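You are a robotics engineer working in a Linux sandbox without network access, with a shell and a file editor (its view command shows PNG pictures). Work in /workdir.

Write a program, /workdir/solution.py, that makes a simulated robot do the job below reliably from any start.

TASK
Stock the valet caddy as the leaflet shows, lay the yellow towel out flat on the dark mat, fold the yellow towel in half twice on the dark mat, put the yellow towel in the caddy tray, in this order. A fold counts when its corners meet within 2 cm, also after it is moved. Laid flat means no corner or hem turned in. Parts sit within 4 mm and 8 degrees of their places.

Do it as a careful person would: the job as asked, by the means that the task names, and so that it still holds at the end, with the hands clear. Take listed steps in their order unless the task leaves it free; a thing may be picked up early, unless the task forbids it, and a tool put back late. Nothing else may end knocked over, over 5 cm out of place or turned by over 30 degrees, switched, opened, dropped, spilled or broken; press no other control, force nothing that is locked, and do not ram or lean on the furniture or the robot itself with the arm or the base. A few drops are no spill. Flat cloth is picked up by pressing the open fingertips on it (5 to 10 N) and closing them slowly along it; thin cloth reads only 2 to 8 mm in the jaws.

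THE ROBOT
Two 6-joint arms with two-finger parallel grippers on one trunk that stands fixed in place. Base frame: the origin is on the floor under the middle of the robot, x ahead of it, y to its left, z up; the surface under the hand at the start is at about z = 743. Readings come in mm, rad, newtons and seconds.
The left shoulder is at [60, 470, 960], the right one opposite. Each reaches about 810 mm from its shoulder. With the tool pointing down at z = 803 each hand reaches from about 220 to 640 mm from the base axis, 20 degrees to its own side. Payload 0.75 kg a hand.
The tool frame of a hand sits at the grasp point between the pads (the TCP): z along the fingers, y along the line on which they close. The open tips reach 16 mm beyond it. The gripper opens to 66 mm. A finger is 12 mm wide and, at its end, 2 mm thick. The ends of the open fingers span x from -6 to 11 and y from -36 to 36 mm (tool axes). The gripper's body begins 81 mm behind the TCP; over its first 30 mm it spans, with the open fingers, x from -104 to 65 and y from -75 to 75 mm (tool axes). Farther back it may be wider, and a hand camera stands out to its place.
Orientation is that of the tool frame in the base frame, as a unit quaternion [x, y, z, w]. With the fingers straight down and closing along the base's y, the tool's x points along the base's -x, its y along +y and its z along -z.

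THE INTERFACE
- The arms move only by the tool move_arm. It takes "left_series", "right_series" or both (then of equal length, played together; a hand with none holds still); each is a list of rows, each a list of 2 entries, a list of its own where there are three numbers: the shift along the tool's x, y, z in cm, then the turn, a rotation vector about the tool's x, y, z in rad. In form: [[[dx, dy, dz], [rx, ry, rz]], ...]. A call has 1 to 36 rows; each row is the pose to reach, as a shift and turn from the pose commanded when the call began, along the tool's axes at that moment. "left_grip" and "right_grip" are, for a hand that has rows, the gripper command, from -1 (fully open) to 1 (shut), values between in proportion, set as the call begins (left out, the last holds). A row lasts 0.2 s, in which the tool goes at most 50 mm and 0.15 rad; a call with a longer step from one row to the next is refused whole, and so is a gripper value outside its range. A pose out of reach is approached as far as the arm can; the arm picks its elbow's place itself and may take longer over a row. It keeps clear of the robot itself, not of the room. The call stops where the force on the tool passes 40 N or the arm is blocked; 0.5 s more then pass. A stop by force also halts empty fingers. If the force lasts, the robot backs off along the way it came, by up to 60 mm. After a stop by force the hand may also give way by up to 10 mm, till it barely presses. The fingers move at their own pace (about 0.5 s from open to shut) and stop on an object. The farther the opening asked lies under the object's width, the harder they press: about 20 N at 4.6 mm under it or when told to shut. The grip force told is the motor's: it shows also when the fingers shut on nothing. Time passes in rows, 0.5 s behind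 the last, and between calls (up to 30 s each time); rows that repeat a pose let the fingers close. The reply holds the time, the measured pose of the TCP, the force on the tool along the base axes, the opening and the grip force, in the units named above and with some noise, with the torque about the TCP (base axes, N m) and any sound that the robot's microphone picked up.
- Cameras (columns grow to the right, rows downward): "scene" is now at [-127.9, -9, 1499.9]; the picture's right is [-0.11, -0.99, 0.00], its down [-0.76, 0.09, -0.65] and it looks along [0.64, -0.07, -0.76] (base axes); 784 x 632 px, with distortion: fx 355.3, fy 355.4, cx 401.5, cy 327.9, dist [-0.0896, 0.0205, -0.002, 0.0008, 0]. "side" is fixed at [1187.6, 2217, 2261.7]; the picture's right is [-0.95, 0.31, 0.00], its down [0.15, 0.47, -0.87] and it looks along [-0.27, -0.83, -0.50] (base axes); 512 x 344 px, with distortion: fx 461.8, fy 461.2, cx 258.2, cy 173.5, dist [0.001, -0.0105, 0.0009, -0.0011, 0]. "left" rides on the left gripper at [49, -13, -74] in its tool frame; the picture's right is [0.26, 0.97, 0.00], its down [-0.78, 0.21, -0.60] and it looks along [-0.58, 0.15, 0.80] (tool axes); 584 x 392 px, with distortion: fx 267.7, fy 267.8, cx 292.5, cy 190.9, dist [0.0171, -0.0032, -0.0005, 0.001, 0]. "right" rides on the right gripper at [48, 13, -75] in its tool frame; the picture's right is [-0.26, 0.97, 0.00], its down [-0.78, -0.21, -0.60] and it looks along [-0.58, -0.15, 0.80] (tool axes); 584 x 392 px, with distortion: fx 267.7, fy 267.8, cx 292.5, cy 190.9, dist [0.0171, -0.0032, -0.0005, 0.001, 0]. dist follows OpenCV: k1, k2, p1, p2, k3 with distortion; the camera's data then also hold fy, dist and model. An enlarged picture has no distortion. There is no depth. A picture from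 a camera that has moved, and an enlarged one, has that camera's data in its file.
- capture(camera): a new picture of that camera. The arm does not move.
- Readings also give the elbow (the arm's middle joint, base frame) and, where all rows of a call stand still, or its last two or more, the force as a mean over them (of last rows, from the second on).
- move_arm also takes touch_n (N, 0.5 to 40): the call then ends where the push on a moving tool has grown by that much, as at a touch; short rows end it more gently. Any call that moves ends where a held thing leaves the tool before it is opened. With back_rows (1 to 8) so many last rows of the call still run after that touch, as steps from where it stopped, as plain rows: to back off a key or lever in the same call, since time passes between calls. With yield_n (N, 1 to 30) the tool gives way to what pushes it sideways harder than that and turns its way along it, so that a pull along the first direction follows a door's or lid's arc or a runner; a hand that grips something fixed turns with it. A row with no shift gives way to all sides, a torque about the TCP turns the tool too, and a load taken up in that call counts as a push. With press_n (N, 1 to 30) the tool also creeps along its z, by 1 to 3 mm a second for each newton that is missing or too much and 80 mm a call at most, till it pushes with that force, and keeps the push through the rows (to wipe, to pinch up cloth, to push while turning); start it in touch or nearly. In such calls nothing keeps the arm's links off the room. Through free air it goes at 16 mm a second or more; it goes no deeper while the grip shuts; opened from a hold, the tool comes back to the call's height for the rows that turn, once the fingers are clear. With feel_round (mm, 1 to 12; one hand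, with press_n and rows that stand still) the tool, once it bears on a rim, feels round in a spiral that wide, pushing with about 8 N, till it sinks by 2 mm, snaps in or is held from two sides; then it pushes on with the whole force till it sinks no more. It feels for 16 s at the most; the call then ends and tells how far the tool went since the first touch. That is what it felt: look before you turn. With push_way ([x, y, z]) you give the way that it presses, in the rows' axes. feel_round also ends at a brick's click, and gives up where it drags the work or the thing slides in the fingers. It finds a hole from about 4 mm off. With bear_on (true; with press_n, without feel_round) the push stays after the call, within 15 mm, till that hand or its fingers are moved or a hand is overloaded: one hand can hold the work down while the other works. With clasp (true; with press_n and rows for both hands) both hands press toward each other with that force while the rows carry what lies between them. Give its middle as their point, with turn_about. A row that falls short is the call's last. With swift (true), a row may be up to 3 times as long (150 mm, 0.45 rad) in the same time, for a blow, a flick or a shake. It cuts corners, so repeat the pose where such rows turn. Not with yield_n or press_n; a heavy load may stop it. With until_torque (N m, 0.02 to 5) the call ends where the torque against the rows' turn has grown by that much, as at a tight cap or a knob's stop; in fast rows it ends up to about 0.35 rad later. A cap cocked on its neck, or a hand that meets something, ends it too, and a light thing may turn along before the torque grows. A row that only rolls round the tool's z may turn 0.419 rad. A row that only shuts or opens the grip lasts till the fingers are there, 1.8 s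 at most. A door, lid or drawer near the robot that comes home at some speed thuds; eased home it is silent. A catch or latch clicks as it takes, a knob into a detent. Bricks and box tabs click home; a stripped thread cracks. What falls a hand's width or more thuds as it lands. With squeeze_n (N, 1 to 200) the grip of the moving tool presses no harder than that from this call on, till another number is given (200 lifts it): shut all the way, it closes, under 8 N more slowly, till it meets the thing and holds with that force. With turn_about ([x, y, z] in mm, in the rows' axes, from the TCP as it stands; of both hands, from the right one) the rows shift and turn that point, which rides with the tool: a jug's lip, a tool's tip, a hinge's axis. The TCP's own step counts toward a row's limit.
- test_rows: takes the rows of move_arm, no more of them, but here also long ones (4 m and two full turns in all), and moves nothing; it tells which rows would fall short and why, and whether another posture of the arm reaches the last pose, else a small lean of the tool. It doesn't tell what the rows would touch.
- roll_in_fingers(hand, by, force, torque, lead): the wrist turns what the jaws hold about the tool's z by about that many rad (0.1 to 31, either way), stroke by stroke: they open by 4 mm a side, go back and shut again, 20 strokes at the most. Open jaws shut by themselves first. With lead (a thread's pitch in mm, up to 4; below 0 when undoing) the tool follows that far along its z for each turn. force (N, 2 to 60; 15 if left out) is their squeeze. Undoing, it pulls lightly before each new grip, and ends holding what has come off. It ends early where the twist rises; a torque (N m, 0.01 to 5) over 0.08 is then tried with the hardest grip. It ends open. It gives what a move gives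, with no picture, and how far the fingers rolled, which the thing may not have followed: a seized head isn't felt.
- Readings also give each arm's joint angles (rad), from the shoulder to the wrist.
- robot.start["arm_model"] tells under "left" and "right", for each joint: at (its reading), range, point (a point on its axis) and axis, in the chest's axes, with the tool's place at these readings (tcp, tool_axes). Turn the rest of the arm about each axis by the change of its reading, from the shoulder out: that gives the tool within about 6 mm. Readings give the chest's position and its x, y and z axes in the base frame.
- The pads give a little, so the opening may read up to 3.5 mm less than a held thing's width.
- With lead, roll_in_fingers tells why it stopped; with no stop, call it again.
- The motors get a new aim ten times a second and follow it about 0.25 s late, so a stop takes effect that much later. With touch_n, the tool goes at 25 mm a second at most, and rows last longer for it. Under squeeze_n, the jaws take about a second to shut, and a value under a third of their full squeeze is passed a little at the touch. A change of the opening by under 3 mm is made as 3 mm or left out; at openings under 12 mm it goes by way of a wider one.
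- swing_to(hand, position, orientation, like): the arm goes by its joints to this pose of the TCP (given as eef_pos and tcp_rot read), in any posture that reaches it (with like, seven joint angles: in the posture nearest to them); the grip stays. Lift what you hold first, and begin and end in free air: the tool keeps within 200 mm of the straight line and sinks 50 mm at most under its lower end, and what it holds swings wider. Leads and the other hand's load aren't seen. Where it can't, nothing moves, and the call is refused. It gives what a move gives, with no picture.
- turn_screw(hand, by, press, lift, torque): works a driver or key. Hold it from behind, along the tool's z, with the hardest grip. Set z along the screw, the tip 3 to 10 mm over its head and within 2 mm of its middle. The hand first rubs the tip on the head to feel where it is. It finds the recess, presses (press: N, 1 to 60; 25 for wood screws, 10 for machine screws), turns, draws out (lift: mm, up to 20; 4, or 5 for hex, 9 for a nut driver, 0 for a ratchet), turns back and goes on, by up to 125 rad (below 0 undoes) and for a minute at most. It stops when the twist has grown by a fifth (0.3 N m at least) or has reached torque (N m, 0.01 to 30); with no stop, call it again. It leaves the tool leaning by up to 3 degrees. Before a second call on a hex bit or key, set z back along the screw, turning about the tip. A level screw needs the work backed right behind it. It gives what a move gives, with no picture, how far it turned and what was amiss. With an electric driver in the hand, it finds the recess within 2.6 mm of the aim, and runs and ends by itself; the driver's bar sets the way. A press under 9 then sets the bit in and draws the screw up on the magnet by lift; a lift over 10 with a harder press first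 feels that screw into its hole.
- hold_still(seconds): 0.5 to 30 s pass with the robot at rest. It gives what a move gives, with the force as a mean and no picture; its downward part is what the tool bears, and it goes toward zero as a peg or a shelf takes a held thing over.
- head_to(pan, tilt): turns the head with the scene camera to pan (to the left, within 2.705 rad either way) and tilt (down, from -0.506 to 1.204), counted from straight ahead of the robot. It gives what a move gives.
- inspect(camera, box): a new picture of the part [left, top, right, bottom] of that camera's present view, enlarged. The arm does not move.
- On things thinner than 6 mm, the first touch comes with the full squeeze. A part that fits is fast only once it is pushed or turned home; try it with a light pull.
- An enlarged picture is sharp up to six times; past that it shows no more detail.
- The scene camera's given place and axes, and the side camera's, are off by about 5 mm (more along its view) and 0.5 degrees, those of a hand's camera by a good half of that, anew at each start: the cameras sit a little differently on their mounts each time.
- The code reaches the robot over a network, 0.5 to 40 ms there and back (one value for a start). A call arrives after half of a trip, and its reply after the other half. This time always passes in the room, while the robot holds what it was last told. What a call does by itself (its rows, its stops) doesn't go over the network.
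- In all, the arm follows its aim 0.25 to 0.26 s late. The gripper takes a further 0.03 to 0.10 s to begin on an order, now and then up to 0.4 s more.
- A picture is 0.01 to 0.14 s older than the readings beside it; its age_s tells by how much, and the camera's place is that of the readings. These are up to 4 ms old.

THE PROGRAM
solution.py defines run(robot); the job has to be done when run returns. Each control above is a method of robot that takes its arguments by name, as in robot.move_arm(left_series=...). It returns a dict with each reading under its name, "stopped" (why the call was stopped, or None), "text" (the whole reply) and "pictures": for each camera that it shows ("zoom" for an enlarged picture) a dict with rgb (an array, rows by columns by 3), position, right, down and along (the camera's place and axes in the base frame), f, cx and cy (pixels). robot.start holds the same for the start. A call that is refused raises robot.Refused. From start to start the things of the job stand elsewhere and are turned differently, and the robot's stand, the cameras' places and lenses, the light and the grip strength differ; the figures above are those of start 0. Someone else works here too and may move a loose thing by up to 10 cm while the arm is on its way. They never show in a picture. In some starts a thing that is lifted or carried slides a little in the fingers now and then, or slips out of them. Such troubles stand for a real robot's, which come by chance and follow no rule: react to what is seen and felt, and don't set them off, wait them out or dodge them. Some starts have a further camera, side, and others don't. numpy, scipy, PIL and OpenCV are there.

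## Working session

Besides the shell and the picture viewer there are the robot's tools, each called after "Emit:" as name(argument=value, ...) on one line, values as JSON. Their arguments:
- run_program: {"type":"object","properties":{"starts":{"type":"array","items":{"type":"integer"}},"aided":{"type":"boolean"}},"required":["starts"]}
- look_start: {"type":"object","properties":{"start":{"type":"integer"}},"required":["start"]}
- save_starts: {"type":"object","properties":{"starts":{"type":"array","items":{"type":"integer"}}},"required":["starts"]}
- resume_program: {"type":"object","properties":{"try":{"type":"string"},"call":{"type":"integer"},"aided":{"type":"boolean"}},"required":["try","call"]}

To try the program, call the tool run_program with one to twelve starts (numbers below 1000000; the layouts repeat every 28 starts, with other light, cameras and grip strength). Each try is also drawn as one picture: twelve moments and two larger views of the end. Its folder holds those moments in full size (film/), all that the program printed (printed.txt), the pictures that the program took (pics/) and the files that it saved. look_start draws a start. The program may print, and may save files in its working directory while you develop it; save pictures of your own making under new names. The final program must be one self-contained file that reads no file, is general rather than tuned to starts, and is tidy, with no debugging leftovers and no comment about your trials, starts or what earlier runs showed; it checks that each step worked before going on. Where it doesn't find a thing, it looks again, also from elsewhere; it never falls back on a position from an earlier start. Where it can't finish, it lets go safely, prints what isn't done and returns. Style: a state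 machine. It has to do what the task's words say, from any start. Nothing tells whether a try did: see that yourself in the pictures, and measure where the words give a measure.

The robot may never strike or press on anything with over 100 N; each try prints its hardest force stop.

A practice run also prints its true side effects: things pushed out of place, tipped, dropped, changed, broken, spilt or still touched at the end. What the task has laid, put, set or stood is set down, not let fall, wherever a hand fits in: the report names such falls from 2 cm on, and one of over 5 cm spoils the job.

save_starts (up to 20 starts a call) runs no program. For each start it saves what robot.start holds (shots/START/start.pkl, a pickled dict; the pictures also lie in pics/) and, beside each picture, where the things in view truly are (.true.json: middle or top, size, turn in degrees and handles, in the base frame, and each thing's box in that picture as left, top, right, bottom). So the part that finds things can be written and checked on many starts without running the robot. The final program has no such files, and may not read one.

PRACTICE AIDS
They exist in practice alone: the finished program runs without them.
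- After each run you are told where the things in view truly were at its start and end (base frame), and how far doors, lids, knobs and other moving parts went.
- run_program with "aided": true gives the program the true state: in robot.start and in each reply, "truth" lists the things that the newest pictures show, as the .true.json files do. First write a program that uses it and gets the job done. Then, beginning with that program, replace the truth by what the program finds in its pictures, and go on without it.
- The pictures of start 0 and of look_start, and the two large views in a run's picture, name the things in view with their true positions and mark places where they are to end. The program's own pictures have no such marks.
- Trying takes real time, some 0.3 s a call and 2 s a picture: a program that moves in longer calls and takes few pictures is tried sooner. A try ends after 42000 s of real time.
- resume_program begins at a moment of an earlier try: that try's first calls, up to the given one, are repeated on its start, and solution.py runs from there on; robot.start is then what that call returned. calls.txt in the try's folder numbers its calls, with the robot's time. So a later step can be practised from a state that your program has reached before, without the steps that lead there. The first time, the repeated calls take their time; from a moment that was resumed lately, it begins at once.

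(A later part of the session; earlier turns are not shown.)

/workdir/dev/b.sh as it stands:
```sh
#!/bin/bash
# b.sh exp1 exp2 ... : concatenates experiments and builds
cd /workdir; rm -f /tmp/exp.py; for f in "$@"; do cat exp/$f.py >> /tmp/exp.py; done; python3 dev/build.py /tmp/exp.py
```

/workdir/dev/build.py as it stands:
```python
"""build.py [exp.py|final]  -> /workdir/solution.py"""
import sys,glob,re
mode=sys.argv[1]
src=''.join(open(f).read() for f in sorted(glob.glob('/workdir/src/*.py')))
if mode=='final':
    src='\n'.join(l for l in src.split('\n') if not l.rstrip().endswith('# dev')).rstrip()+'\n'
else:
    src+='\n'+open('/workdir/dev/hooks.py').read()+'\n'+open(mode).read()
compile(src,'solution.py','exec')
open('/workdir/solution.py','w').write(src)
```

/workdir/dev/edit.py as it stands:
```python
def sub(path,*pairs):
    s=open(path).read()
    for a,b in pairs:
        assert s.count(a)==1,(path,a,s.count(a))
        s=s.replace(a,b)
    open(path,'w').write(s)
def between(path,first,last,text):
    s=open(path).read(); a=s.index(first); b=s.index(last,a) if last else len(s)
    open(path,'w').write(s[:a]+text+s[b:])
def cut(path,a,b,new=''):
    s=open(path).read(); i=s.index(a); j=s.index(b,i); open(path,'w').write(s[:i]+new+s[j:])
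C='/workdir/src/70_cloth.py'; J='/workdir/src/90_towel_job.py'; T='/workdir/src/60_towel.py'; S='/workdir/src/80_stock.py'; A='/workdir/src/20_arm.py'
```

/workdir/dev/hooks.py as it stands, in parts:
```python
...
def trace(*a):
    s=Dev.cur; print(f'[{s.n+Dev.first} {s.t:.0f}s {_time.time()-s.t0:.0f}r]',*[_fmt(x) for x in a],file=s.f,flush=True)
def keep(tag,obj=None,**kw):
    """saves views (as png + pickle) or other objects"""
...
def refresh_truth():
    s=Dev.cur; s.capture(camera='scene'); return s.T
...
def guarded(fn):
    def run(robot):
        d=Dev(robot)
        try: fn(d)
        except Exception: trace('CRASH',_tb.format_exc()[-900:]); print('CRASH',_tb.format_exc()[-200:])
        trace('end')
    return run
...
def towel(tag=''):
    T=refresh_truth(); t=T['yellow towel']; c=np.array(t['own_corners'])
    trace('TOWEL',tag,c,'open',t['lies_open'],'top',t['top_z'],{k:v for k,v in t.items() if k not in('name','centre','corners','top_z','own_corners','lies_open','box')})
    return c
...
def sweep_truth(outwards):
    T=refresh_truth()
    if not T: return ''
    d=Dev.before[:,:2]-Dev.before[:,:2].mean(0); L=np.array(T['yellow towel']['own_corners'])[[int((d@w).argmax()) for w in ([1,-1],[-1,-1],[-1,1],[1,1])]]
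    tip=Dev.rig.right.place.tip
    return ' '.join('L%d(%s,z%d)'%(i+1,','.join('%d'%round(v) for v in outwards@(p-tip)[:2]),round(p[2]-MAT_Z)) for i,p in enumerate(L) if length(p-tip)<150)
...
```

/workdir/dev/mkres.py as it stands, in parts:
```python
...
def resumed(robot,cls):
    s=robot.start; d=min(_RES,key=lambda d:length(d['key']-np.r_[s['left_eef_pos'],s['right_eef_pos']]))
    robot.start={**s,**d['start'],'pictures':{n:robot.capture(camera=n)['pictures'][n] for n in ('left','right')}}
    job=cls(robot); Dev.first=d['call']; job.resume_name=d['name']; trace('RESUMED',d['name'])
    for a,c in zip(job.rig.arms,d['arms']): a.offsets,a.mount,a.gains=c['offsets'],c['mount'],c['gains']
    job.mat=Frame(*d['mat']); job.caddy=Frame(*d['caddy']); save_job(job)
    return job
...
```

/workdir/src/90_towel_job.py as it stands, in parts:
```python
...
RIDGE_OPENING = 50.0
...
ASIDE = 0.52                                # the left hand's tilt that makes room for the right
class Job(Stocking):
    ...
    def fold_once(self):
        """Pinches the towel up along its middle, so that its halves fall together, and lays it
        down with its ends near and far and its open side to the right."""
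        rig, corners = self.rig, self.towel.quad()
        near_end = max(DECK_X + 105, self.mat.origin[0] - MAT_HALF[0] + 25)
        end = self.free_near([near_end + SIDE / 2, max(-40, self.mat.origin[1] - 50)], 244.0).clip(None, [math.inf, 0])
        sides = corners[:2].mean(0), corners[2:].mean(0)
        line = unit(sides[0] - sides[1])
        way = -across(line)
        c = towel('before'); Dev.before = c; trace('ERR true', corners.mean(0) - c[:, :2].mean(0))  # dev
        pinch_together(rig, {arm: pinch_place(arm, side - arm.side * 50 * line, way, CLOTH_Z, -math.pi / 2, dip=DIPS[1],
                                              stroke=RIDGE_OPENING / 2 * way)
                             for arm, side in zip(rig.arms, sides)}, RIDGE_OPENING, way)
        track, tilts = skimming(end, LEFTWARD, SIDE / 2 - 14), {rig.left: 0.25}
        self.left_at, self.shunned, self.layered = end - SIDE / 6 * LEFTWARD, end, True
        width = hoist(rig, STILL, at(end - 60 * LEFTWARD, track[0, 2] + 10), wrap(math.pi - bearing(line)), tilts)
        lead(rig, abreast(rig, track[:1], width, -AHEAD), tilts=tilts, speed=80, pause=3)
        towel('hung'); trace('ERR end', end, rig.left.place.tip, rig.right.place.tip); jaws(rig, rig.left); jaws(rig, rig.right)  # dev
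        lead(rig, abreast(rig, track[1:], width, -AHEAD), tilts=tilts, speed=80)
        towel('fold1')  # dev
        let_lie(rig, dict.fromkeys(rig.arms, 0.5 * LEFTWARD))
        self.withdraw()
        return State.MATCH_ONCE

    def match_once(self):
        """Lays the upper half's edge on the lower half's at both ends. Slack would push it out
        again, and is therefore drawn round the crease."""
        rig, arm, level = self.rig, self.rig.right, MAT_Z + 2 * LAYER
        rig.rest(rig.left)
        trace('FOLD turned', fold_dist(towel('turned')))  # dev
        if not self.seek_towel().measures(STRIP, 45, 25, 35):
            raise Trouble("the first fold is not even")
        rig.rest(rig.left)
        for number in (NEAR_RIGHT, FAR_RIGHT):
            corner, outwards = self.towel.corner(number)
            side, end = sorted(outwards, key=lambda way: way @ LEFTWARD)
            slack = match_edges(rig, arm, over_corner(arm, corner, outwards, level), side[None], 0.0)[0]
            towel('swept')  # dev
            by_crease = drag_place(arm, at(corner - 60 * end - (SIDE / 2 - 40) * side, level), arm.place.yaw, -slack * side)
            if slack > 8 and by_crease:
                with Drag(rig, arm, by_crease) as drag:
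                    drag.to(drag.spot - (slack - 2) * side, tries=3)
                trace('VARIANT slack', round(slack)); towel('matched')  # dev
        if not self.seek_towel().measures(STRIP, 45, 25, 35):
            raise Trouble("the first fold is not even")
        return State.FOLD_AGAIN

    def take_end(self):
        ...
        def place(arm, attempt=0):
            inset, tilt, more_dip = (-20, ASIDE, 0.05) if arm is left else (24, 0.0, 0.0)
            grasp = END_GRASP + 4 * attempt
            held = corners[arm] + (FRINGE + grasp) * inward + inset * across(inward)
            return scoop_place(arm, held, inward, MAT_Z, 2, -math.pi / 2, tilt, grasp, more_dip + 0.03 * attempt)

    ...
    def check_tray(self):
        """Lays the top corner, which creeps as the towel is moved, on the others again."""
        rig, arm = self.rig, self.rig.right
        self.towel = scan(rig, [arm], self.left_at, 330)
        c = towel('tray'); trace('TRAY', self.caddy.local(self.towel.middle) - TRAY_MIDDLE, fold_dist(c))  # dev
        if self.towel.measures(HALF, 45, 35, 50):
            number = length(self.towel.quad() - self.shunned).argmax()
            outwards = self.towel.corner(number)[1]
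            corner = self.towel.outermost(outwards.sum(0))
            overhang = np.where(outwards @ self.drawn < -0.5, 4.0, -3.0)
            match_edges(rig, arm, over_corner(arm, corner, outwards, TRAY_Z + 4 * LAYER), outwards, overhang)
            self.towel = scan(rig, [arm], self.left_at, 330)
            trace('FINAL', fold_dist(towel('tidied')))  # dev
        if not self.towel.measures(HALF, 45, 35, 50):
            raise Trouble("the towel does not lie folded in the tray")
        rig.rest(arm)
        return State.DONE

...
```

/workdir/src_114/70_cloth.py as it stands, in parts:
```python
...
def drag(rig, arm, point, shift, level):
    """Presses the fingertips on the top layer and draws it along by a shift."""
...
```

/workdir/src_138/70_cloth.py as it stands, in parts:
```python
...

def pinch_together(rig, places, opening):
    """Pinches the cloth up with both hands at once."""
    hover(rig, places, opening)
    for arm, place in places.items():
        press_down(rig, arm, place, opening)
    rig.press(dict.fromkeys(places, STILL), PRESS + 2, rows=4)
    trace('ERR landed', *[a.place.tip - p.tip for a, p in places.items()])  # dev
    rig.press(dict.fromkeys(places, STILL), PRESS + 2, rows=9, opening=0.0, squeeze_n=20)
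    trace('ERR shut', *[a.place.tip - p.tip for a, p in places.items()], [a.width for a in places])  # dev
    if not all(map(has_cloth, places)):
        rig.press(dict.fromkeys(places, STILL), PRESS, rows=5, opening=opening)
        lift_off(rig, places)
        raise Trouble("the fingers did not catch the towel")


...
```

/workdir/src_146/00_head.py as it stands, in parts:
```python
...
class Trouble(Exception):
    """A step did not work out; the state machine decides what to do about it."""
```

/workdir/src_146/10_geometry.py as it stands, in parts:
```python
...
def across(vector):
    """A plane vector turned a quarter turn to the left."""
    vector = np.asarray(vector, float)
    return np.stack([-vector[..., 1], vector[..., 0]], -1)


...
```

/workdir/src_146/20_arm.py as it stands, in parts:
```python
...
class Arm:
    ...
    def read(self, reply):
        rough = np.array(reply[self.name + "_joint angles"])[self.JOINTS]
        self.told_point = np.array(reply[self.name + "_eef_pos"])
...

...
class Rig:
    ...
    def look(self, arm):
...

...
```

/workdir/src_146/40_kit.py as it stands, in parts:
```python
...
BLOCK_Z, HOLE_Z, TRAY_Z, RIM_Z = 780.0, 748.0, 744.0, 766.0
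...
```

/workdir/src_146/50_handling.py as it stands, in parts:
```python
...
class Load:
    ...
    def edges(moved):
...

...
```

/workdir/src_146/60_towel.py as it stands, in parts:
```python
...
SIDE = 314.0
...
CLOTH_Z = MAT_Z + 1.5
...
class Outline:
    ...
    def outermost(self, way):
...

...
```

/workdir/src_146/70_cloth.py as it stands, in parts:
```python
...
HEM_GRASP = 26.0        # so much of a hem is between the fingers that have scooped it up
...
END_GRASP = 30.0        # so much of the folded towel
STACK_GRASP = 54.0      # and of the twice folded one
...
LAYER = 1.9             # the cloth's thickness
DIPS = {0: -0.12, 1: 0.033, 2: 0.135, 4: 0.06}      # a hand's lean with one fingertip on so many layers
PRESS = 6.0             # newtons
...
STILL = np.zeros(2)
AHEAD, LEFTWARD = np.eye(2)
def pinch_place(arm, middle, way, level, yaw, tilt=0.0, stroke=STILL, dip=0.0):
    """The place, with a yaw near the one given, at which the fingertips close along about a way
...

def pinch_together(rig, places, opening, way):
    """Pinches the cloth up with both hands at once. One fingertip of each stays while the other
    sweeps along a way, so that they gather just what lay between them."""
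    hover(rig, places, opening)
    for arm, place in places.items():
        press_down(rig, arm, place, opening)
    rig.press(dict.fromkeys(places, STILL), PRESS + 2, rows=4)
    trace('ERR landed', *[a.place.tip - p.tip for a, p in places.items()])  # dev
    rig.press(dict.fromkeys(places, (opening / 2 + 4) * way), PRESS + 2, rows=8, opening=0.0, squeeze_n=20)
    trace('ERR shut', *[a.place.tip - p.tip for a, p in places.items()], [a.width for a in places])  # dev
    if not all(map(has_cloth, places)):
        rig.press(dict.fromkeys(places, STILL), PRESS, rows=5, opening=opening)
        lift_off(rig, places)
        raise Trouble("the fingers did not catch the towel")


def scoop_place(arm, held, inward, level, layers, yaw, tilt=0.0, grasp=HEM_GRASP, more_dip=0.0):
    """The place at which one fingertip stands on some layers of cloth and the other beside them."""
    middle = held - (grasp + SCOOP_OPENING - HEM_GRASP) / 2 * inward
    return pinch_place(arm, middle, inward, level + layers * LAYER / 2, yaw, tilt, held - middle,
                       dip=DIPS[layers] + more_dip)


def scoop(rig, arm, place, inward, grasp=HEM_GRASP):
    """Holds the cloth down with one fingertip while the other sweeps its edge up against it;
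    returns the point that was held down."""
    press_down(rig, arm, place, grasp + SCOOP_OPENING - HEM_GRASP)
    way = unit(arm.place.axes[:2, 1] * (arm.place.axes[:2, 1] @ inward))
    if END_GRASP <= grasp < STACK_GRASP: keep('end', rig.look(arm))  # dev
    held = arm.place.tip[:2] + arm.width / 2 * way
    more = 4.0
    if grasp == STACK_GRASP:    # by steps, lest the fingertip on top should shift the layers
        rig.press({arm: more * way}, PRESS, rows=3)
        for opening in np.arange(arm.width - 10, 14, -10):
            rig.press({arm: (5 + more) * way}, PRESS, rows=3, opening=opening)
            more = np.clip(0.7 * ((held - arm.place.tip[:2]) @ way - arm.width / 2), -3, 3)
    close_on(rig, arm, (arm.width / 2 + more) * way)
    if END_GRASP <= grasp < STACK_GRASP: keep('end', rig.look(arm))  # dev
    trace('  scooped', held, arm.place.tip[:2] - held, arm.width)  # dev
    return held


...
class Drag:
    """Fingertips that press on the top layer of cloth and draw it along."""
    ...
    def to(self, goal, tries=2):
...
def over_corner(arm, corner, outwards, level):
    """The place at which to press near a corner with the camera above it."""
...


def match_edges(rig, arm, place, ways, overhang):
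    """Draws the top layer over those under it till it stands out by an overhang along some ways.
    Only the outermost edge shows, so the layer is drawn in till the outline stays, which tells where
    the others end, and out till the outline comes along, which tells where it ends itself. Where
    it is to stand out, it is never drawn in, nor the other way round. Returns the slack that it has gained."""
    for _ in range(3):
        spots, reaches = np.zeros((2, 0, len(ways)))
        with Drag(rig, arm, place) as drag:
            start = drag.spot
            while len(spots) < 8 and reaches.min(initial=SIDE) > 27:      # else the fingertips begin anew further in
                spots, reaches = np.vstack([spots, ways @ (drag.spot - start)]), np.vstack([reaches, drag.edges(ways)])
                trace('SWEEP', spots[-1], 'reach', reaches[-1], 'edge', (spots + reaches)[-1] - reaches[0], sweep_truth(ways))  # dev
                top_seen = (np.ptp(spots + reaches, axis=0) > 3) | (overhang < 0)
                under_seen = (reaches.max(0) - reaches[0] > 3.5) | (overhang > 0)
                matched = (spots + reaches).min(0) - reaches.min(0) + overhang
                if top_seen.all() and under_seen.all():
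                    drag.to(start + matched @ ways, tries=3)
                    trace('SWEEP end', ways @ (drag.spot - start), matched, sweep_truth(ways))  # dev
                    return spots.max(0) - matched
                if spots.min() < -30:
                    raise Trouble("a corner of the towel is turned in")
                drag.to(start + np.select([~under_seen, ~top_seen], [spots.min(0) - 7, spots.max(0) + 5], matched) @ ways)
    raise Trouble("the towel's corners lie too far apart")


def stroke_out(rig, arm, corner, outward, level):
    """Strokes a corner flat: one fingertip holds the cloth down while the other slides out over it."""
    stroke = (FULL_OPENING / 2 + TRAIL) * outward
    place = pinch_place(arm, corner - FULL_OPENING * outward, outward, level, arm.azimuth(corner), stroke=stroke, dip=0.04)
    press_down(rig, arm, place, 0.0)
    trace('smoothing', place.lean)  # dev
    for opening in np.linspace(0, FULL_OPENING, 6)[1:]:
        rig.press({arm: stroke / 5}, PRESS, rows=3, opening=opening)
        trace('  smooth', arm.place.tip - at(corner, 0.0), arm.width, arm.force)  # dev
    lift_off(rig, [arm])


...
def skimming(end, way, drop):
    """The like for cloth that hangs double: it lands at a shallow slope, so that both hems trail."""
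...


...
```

```bash
cd /workdir; cat > /tmp/e.py <<'E'
import sys; sys.path.insert(0,'dev')
from edit import *
sub(C,('2: 0.135, 4: 0.06','2: 0.095, 4: 0.06'),
('''def pinch_together(rig, places, opening, way):
    """Pinches the cloth up with both hands at once. One fingertip of each stays while the other
    sweeps along a way, so that they gather just what lay between them."""''','''def pinch_together(rig, places, opening):
    """Pinches the cloth up with both hands at once."""'''),
('dict.fromkeys(places, (opening / 2 + 4) * way), PRESS + 2, rows=8','dict.fromkeys(places, STILL), PRESS + 2, rows=9'),
(', grasp=HEM_GRASP, more_dip=0.0):',', grasp=HEM_GRASP):'),
('''yaw, tilt, held - middle,
                       dip=DIPS[layers] + more_dip)''','''yaw, tilt, held - middle, DIPS[layers])'''),
('''    if END_GRASP <= grasp < STACK_GRASP: keep('end', rig.look(arm))  # dev
    held =''','''    held ='''))
s=open(C).read(); a=s.index('def match_edges'); b=s.index('def stroke_out')
s=s[:a]+'''def match_edges(rig, arm, corner, outwards, level, ways, senses):
    """Draws the top layer at a corner along some ways till its edges lie on those under it. Only the
    outermost edge shows, so the layer is drawn in till the outline stays, which tells where the others
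    end, and out till the outline comes along, which tells where it ends itself. A sense of 1 or -1 says
    that it need only go out or in. Returns the slack that it has gained."""
    for _ in range(4):
        spots, reaches = np.zeros((2, 0, len(ways)))
        with Drag(rig, arm, over_corner(arm, corner, outwards, level)) as drag:
            start = drag.spot
            for least in [33] + 7 * [24]:
                spots, reaches = np.vstack([spots, ways @ (drag.spot - start)]), np.vstack([reaches, drag.edges(ways)])
                trace('SWEEP', spots[-1], 'reach', reaches[-1], 'edge', (spots + reaches)[-1] - reaches[0], sweep_truth(ways))  # dev
                top_seen = (np.ptp(spots + reaches, axis=0) > 3) | (senses < 0)
                under_seen = (reaches.max(0) - reaches[0] > 3.5) | (senses > 0)
                matched = (spots + reaches).min(0) - reaches.min(0) + np.where(senses < 0, -3.0, 4.0)
                if top_seen.all() and under_seen.all():
                    drag.to(start + matched @ ways, tries=3)
                    trace('SWEEP end', ways @ (drag.spot - start), matched, sweep_truth(ways))  # dev
                    return spots.max(0) - matched
                if spots.min() < -36:
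                    raise Trouble("a corner of the towel is turned in")
                if reaches.min() < least:       # the fingertips begin anew further in
                    break
                drag.to(start + np.select([~under_seen, ~top_seen], [spots.min(0) - 7, spots.max(0) + 5], matched) @ ways)
        corner = corner + ((spots + reaches)[-1] - 44).clip(None, 0) @ ways
    raise Trouble("the towel's corners lie too far apart")


'''+s[b:]
open(C,'w').write(s)
sub(J,('''        way = -across(line)
''',''),
('''        pinch_together(rig, {arm: pinch_place(arm, side - arm.side * 50 * line, way, CLOTH_Z, -math.pi / 2, dip=DIPS[1],
                                              stroke=RIDGE_OPENING / 2 * way)
                             for arm, side in zip(rig.arms, sides)}, RIDGE_OPENING, way)
        track, tilts = skimming(end, LEFTWARD, SIDE / 2 - 14), {rig.left: 0.25}
''','''        track, tilts = skimming(end, LEFTWARD, SIDE / 2 - 14), {rig.left: 0.25, rig.right: 0.0}
        pinch_together(rig, {arm: pinch_place(arm, side - arm.side * 50 * line, across(line), CLOTH_Z, -math.pi / 2, 1.2 * tilts[arm])
                             for arm, side in zip(rig.arms, sides)}, RIDGE_OPENING)
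'''),
('''            slack = match_edges(rig, arm, over_corner(arm, corner, outwards, level), side[None], 0.0)[0]
''','''            corner = self.towel.outermost(side + end)
            slack = match_edges(rig, arm, corner - 5 * side, outwards, level, side[None], np.zeros(1))[0]
'''),
('inset, tilt, more_dip = (-20, ASIDE, 0.05) if arm is left else (24, 0.0, 0.0)','inset, tilt = (-20, ASIDE) if arm is left else (24, 0.0)'),
('tilt, grasp, more_dip + 0.03 * attempt)','tilt, grasp)'),
('''            overhang = np.where(outwards @ self.drawn < -0.5, 4.0, -3.0)
            match_edges(rig, arm, over_corner(arm, corner, outwards, TRAY_Z + 4 * LAYER), outwards, overhang)
''','''            senses = np.where(outwards @ self.drawn < -0.5, 1, -1)
            match_edges(rig, arm, corner, outwards, TRAY_Z + 4 * LAYER, outwards, senses)
'''))
E
python3 /tmp/e.py; cd runs; grep -h "SWEEP \[0.0,0.0\]" 137_*/log.txt 138_*/log.txt 146_*/log.txt | cut -d' ' -f6-7 | tr '\n' ' '; echo; grep -h "SWEEP \[0.0\]" 137_*/log.txt 146_*/log.txt | cut -d' ' -f7 | tr '\n' ' '; cd ../dev; python3 t7.py 146
```

```text
reach [42.3,41.7] reach [41.2,36.5] reach [37.2,39.3] reach [41.8,43.1] reach [39.2,40.0] reach [39.3,40.4] reach [34.4,32.6] reach [33.9,33.2] reach [36.0,33.0] reach [30.5,33.7] reach [33.2,26.0] reach [35.0,21.5] reach [41.2,48.4] reach [43.0,44.0] reach [44.3,43.8] reach [47.3,46.0] reach [36.0,51.3] reach [39.5,42.5] reach [39.3,48.0] reach [43.6,34.1] reach [37.1,56.7] reach [39.5,60.2] reach [41.6,55.9] reach [43.3,58.6] reach [47.8,47.7] reach [45.9,56.7] reach [42.2,40.4] reach [41.7,51.7] reach [48.9,42.9] reach [38.2,51.7] reach [45.7,38.0] reach [58.8,40.7] reach [47.1,43.9] reach [39.2,41.3] 
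[32.1] [40.2] [36.6] [39.4] [33.9] [38.6] [34.4] [43.5] [29.5] [30.4] [34.9] [42.2] [33.8] [33.1] [36.2] [37.5] [37.7] [37.5] [35.4] [39.2] [37.1] [40.8] [34.9] [35.6] [36.2] [45.0] [44.1] [31.9] [38.3] [40.9] [33.3] [36.7] [35.9] [34.1] [38.4] [42.6] [47.1] [52.6] [30.5] [30.7] [29.9] [37.1] [36.3] [40.9] [38.1] [32.0] [19.7] [16.9] [13.0] [38.6] [37.3] 146_start477 tray                     9,-18,1     -58,-118,14 0,-5,14     131/132
                 0,0 0,0              11,-17,5    -41,-125,14 -2,-8,20    L1 [52 42]
                 -10,10 -6,1          4,-10,2     -41,-121,12 -11,5,14    L1 [62 32]
                 -11,19 -6,10         3,0,2       -40,-113,10 -12,15,14   L1 [63 23]
             end -10,16               3,0,2       -39,-113,10 -12,10,18   L1 [62 26]
             tidied                   4,0,2       -54,-108,9  -9,14,14    130/130
146_start480 tray                     -2,-2,2     -1,-10,4    3,-17,16    17/23
                 0,0 0,0              -3,-2,2     -1,-10,5    -1,-18,18   L1 [41 41]
                 -7,6 -5,0            -6,1,2      -7,-4,4     -7,-12,19   L1 [47 35]
                 -13,12 -5,1          -13,6,1     -14,1,3     -14,-6,19   L1 [54 29]
                 -8,17 -4,4           -7,11,0     -7,5,4      -8,-2,19    L1 [48 24]
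             end -8,19                -7,11,0     -7,7,4      -8,0,19     L1 [48 22]
             tidied                   -7,11,1     -6,7,3      -4,-1,17    13/20
146_start481 tray                     39,25,0     43,16,2     35,11,12    46/46
                 0,0 0,0              46,21,0     48,11,2     36,5,10     L1 [-4 18]
                 -8,5 -6,2            43,22,0     41,16,3     28,10,11    L1 [ 4 13]
                 -15,9 -9,5           41,24,0     32,21,2     20,15,10    L1 [12  8]
             end -11,8                41,24,0     35,21,3     24,15,10    L1 [7 9]
             tidied                   40,28,0     36,24,2     27,19,10    49/49
146_start482 tray                     5,-5,4      8,-7,10     8,-10,12    13/18
                 0,0 0,0              5,-5,6      8,-9,14     8,-13,16    L1 [29 48]
                 -9,2 -6,0            1,-4,4      3,-9,12     -1,-14,17   L1 [38 46]
                 -19,4 -7,-1          -7,-4,6     -6,-8,11    -11,-14,15  L1 [47 45]
                 -8,5 -6,0            -3,-1,7     -2,-5,11    -3,-8,15    L1 [37 43]
                 -11,8 -7,2           -5,1,6      -3,-2,12    -6,-8,19    L1 [40 40]
                 -9,13 -7,6           -3,7,6      0,2,13      -3,-3,18    L1 [37 35]
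             end -10,8                -4,5,5      -3,-1,12    -3,-7,16    L1 [39 40]
             tidied                   -3,5,5      -2,1,10     -2,-2,12    7/12
146_start486 tray                     22,-25,0    26,-17,6    27,-30,10   40/41
                 0,0 0,0              23,-24,0    26,-18,7    27,-31,14   L1 [10 59]
                 -7,3 -6,-1           21,-23,0    23,-17,8    22,-28,11   L1 [17 56]
                 -14,6 -12,-2         14,-21,1    15,-14,10   14,-25,14   L1 [24 53]
                 -21,9 -19,-2         9,-17,1     9,-9,10     8,-21,14    L1 [30 49]
                 -28,13 -20,1         3,-15,2     1,-6,10     0,-18,14    L1 [37 46]
                 -23,16 -21,3         5,-11,2     4,-3,10     4,-14,14    L1 [32 43]
             end -26,15               3,-11,2     3,-2,10     2,-14,14    L1 [35 43]
             tidied                   -1,-7,2     -3,3,10     -2,-7,13    9/15
146_start495 tray                     -2,4,2      -1,1,3      1,-1,18     6/18
                 0,0 0,0              -2,4,2      -1,1,3      -1,-4,21    L1 [36 52]
                 -5,6 -2,4            -4,8,4      -5,6,5      -6,2,21     L1 [41 45]
             end -4,7                 -5,8,4      -5,6,5      -5,2,21     L1 [40 46]
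             tidied                   -5,8,2      -4,5,3      -5,3,19     9/20
146_start501 tray                     -4,3,1      10,4,2      6,7,8       14/14
                 0,0 0,0              -3,3,4      11,5,10     5,8,13      L1 [32 36]
                 -10,4 -8,3           -3,4,3      1,8,9       -8,11,12    L1 [43 33]
                 -21,8 -8,7           -10,7,1     -7,12,7     -17,16,10   L1 [51 29]
             end -12,4                -7,6,2      -4,9,12     -12,11,13   L1 [45 32]
             tidied                   -5,6,2      2,12,4      -5,14,8     15/16
```

```bash
cd /workdir; sed -i 's/corner - 5 \* side, outwards/corner - 9 * side, outwards/' src/90_towel_job.py; cd dev; time python3 dry2.py -f 1 3 5 9 22 2>&1 | tail -20; cd ..; cat > exp/z3.py <<'E'
def main(robot):
    job=resumed(robot,Job); T=refresh_truth(); trace(T['glass cleaner bottle']); print(T['glass cleaner bottle'])
run=guarded(main)
E
cd dev; python3 mkres.py 138_start465:115; cd ..; dev/b.sh res full z3
```

```text
shy (0.6, 0.0) sq 2 2 0 1 [435.0, -60.0] ok 7 [428. -19.] {'O': 0.92, 'A': 0.54}
shy (0.6, 0.0) sq 3 2 0 3 [385.0, -10.0] ok 7 [419.   0.] {'O': 0.92, 'A': 0.54}
shy (0.6, 0.0) sq 2 2 0 5 [485.0, -160.0] ok 11 [ 451. -119.] {'O': 1.02, 'A': 0.53}
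shy (0.2, 0.0) sq 2 -2 0 9 [435.0, 40.0] ok 7 [428.     3.11] {'O': 0.73, 'A': 0.53}
     ('parts', 'MATCH_ONCE') (-5, ('right', [553.0, -114.0, 751.0], 2.87, [0.3, 0.3]))
     ('parts', 'FOLD_AGAIN') (6, ('right', [425.0, -125.0, 767.0], -1.57, [-0.2, -0.0]))
shy (0.6, 0.0) sq 2 -2 0 22 [385.0, 40.0] ok 7 [419.   0.] {'O': 0.73, 'A': 0.53}
real	0m40.032s
user	0m38.832s
sys	0m2.340s
```

Emit:
resume_program(try="138_start465", call=115, aided=true)

```text
start 465: the program ran to its end; ended at 180 s after 3 calls; force stops 0; side effects: valet glass is still touched; picture: runs/147_start465/film.png
truly, at the start (base frame, mm): valet caddy middle [453.0, -480.0, 760.0], turned -100.0 degrees; glass cleaner bottle middle [253.0, 433.0, 800.0], turned 38.0 degrees; wax bottle middle [250.0, 359.0, 800.0], turned 89.0 degrees; wheel cleaner bottle middle [430.0, 433.0, 800.0], turned -74.0 degrees; touch-up paint stick middle [369.0, 198.0, 782.0], turned -107.0 degrees; lacquer stick middle [274.0, 184.0, 782.0], turned 33.0 degrees; door seal stick middle [527.0, 176.0, 782.0], turned -173.0 degrees; lock oil stick middle [335.0, 396.0, 782.0], turned -161.0 degrees; yellow towel middle [501.0, 288.0, 758.0], its own corners [[481.0, 318.0, 742.0], [577.0, 223.0, 762.0], [555.0, 215.0, 769.0], [373.0, 364.0, 741.0]], 31% lying open; dark mat top [435.0, -60.0, 743.0], turned -90.0 degrees; caddy tray top [395.0, -471.0, 744.0], turned -100.0 degrees; valet leaflet middle [759.0, -156.0, 873.0], turned -95.0 degrees
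truly, at the end (base frame, mm): valet caddy middle [453.0, -480.0, 760.0], turned -100.0 degrees; glass cleaner bottle middle [212.0, 456.0, 799.0], turned 39.0 degrees; wax bottle middle [578.0, -503.0, 808.0], turned -120.0 degrees; wheel cleaner bottle middle [430.0, 433.0, 800.0], turned -74.0 degrees; touch-up paint stick middle [369.0, 198.0, 782.0], turned -107.0 degrees; lacquer stick middle [274.0, 184.0, 782.0], turned 33.0 degrees; door seal stick middle [527.0, 176.0, 782.0], turned -173.0 degrees; lock oil stick middle [335.0, 396.0, 782.0], turned -161.0 degrees; yellow towel middle [501.0, 288.0, 758.0], its own corners [[481.0, 318.0, 742.0], [577.0, 223.0, 762.0], [555.0, 215.0, 769.0], [373.0, 364.0, 741.0]], 31% lying open; dark mat top [435.0, -60.0, 743.0], turned -90.0 degrees; caddy tray top [395.0, -471.0, 744.0], turned -100.0 degrees
{'name': 'glass cleaner bottle', 'centre': [212.0, 456.0, 799.0], 'size': [42.0, 42.0, 120.0], 'yaw': 39.0, 'tilt': 38, 'foot_top_z': [734.0, 864.0]}
```

```bash
cd /workdir/dev; cat dry2.py
```

```text
"""dry2.py [-v] [-f] layouts.. : kinematic dry run of the towel states (-f: from the flat towel on)"""
from mock import *
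import lib,traceback
g=vars(lib); nop=lambda *a,**k:None
class Dev: pass
g.update(hanging=nop,Dev=Dev,sweep_truth=nop,towel=lambda *a:np.zeros((4,3)),scene=nop,jaws=nop,snap=nop,closeup=nop,fold_dist=lambda *a:np.zeros(6),refresh_truth=nop,trace=lambda *a:print(*a) if '-v' in sys.argv else print('q',a[1],round(a[2]),a[5],end=' ') if a[0]=='LAID' else print('H%d%d'%a[1]+a[2][0],end=' ') if a[0]=='HEM' else print('shy',a[1],end=' ') if a[0]=='shy' else print('s',end='') if a[0]=='smoothing' else print('B',end=' ') if a[0]=='VARIANT slack' else None,has_cloth=lambda *a:True)
def rect(c,w,h,a=0.): return Frame(np.array(c,float),a).world(np.array([[1,1],[-1,1],[-1,-1],[1,-1]])*[w/2,h/2])
_mc=lib.match_edges
def mc(rig,arm,place,ways,*a,**k):
    base=rig.polys[0]; look=rig.look; first=[]
    def lk(arm):
        first.append(arm.place.tip[:2]); rig.polys=[base,base+first[-1]-first[0]+np.array([11,-7])[:len(ways)]@ways]; return look(arm)
    rig.look=lk
    try: return _mc(rig,arm,place,ways,*a,**k)
    finally: rig.look=look; rig.polys=[base]
g['match_edges']=mc; g['VARIANT']=lambda j:1; g['LAX']=False
def dry(n):
    off=np.array(eval(os.environ.get('OFF','0,0')),float)
    job=make(n); rig=job.rig; L,R=rig.arms; job.locate_caddy=lambda *a:rig.rest(R)
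    te=job.take_end
    def take():
        o=te(); q=job.towel.quad(); rig.polys=[rect([max(428,job.mat.origin[0]-42)+25-80,q[:,1].mean()],160,163)]
        return o
    job.take_end=take
    st=State.FIND_TOWEL; c=job.mat.world([110,370]); rig.polys=[c+np.array([[-160,0],[-60,-100],[80,-70],[80,70],[-60,100]])]; seq=[]; leans={}
    spot=job.on_mat_near(EASY_REACH); spot2=spot.clip([0,-25],[413,25])
    if '-f' in sys.argv: rig.polys=[rect(spot2+off,320,320)]; job.left_at=spot2; job.towel=1; job.spreads=2
    try:
        while st is not State.DONE and len(seq)<60:
            rig.state=st.name; rig.taut=314-2*26+4; rig.maxlean=0
            if st is State.DOUBLE: h=L.place.tip[:2]; rig.polys=[h+np.array([[0,0],[-90,-290],[0,-390],[90,-290]])]; rig.taut=330
            if st is State.TAKE_SECOND: h=L.place.tip[:2]; rig.polys=[h+np.array([[0,0],[-195,-195],[0,-390]])]
            if st is State.OPEN_OUT: rig.polys=[rect(spot+off,298,298)]
            if st is State.SPREAD: rig.polys=[rect(spot2+off-[5,0],297,320)]
            if st is State.TURN_BACK: rig.polys=[rect(spot+off,320,320)]
            if st is State.MATCH_ONCE: rig.polys=[rect(job.left_at+[5,-11]+off/2,320,163)]
            if st is State.CHECK_TRAY: rig.polys=[rect(job.caddy.world(TRAY_MIDDLE),150,150,job.caddy.yaw)]
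            seq.append(st.name); was=st; st=getattr(job,st.name.lower())()

            if was.name in('FOLD_ONCE','FOLD_AGAIN'): leans[was.name[5]]=round(float(rig.maxlean),2)
        print(n,LAYOUTS[n][0],'ok',len(seq),spot,leans)
    except Exception as e:
        tb=traceback.extract_tb(sys.exc_info()[2]); print(n,LAYOUTS[n][0],seq[-1],repr(e)[:150],[(f.name,f.lineno) for f in tb[1:5]])
    for k,v in rig.worst.items():
        if v[0]<{'floor':10,'hands':5,'deck':5,'parts':12}[k[0]]: print('    ',k,v)
    sys.stdout.flush(); return job
if __name__=='__main__':
    for n in [int(a) for a in sys.argv[1:] if a.isdigit()]: dry(n)
```

```bash
cd /workdir/dev; sed -i 's/def mc(rig,arm,place,ways,\*a/def mc(rig,arm,c,o,l,ways,*a/; s/_mc(rig,arm,place,ways,/_mc(rig,arm,c,o,l,ways,/' dry2.py; python3 dry2.py -f 9 25 26 2>&1 | tail; cd ..; dev/b.sh full; cp -r src src_148
```

```text
shy (0.2, 0.0) sq 2 -2 0 9 [435.0, 40.0] ok 7 [428.     3.11] {'O': 0.73, 'A': 0.53}
     ('parts', 'MATCH_ONCE') (10, ('right', [553.0, -97.0, 763.0], 2.87, [0.3, 0.3]))
     ('parts', 'FOLD_AGAIN') (6, ('right', [425.0, -125.0, 767.0], -1.57, [-0.2, -0.0]))
shy (0.0, 0.14) sq 2 2 0 25 [435.0, 40.0] ok 7 [428.    21.87] {'O': 0.7, 'A': 0.66}
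     ('parts', 'MATCH_ONCE') (7, ('right', [553.0, -96.0, 751.0], 2.87, [0.3, 0.3]))
     ('parts', 'FOLD_AGAIN') (9, ('right', [421.0, -123.0, 758.0], -1.57, [0.0, -0.14]))
     ('parts', 'MATCH_AGAIN') (7, ('right', [432.0, -137.0, 755.0], 1.11, [-0.05, -0.2]))
shy (0.6, 0.0) sq 3 -2 0 26 [435.0, 40.0] ok 7 [428.   0.] {'O': 0.73, 'A': 0.53}
```

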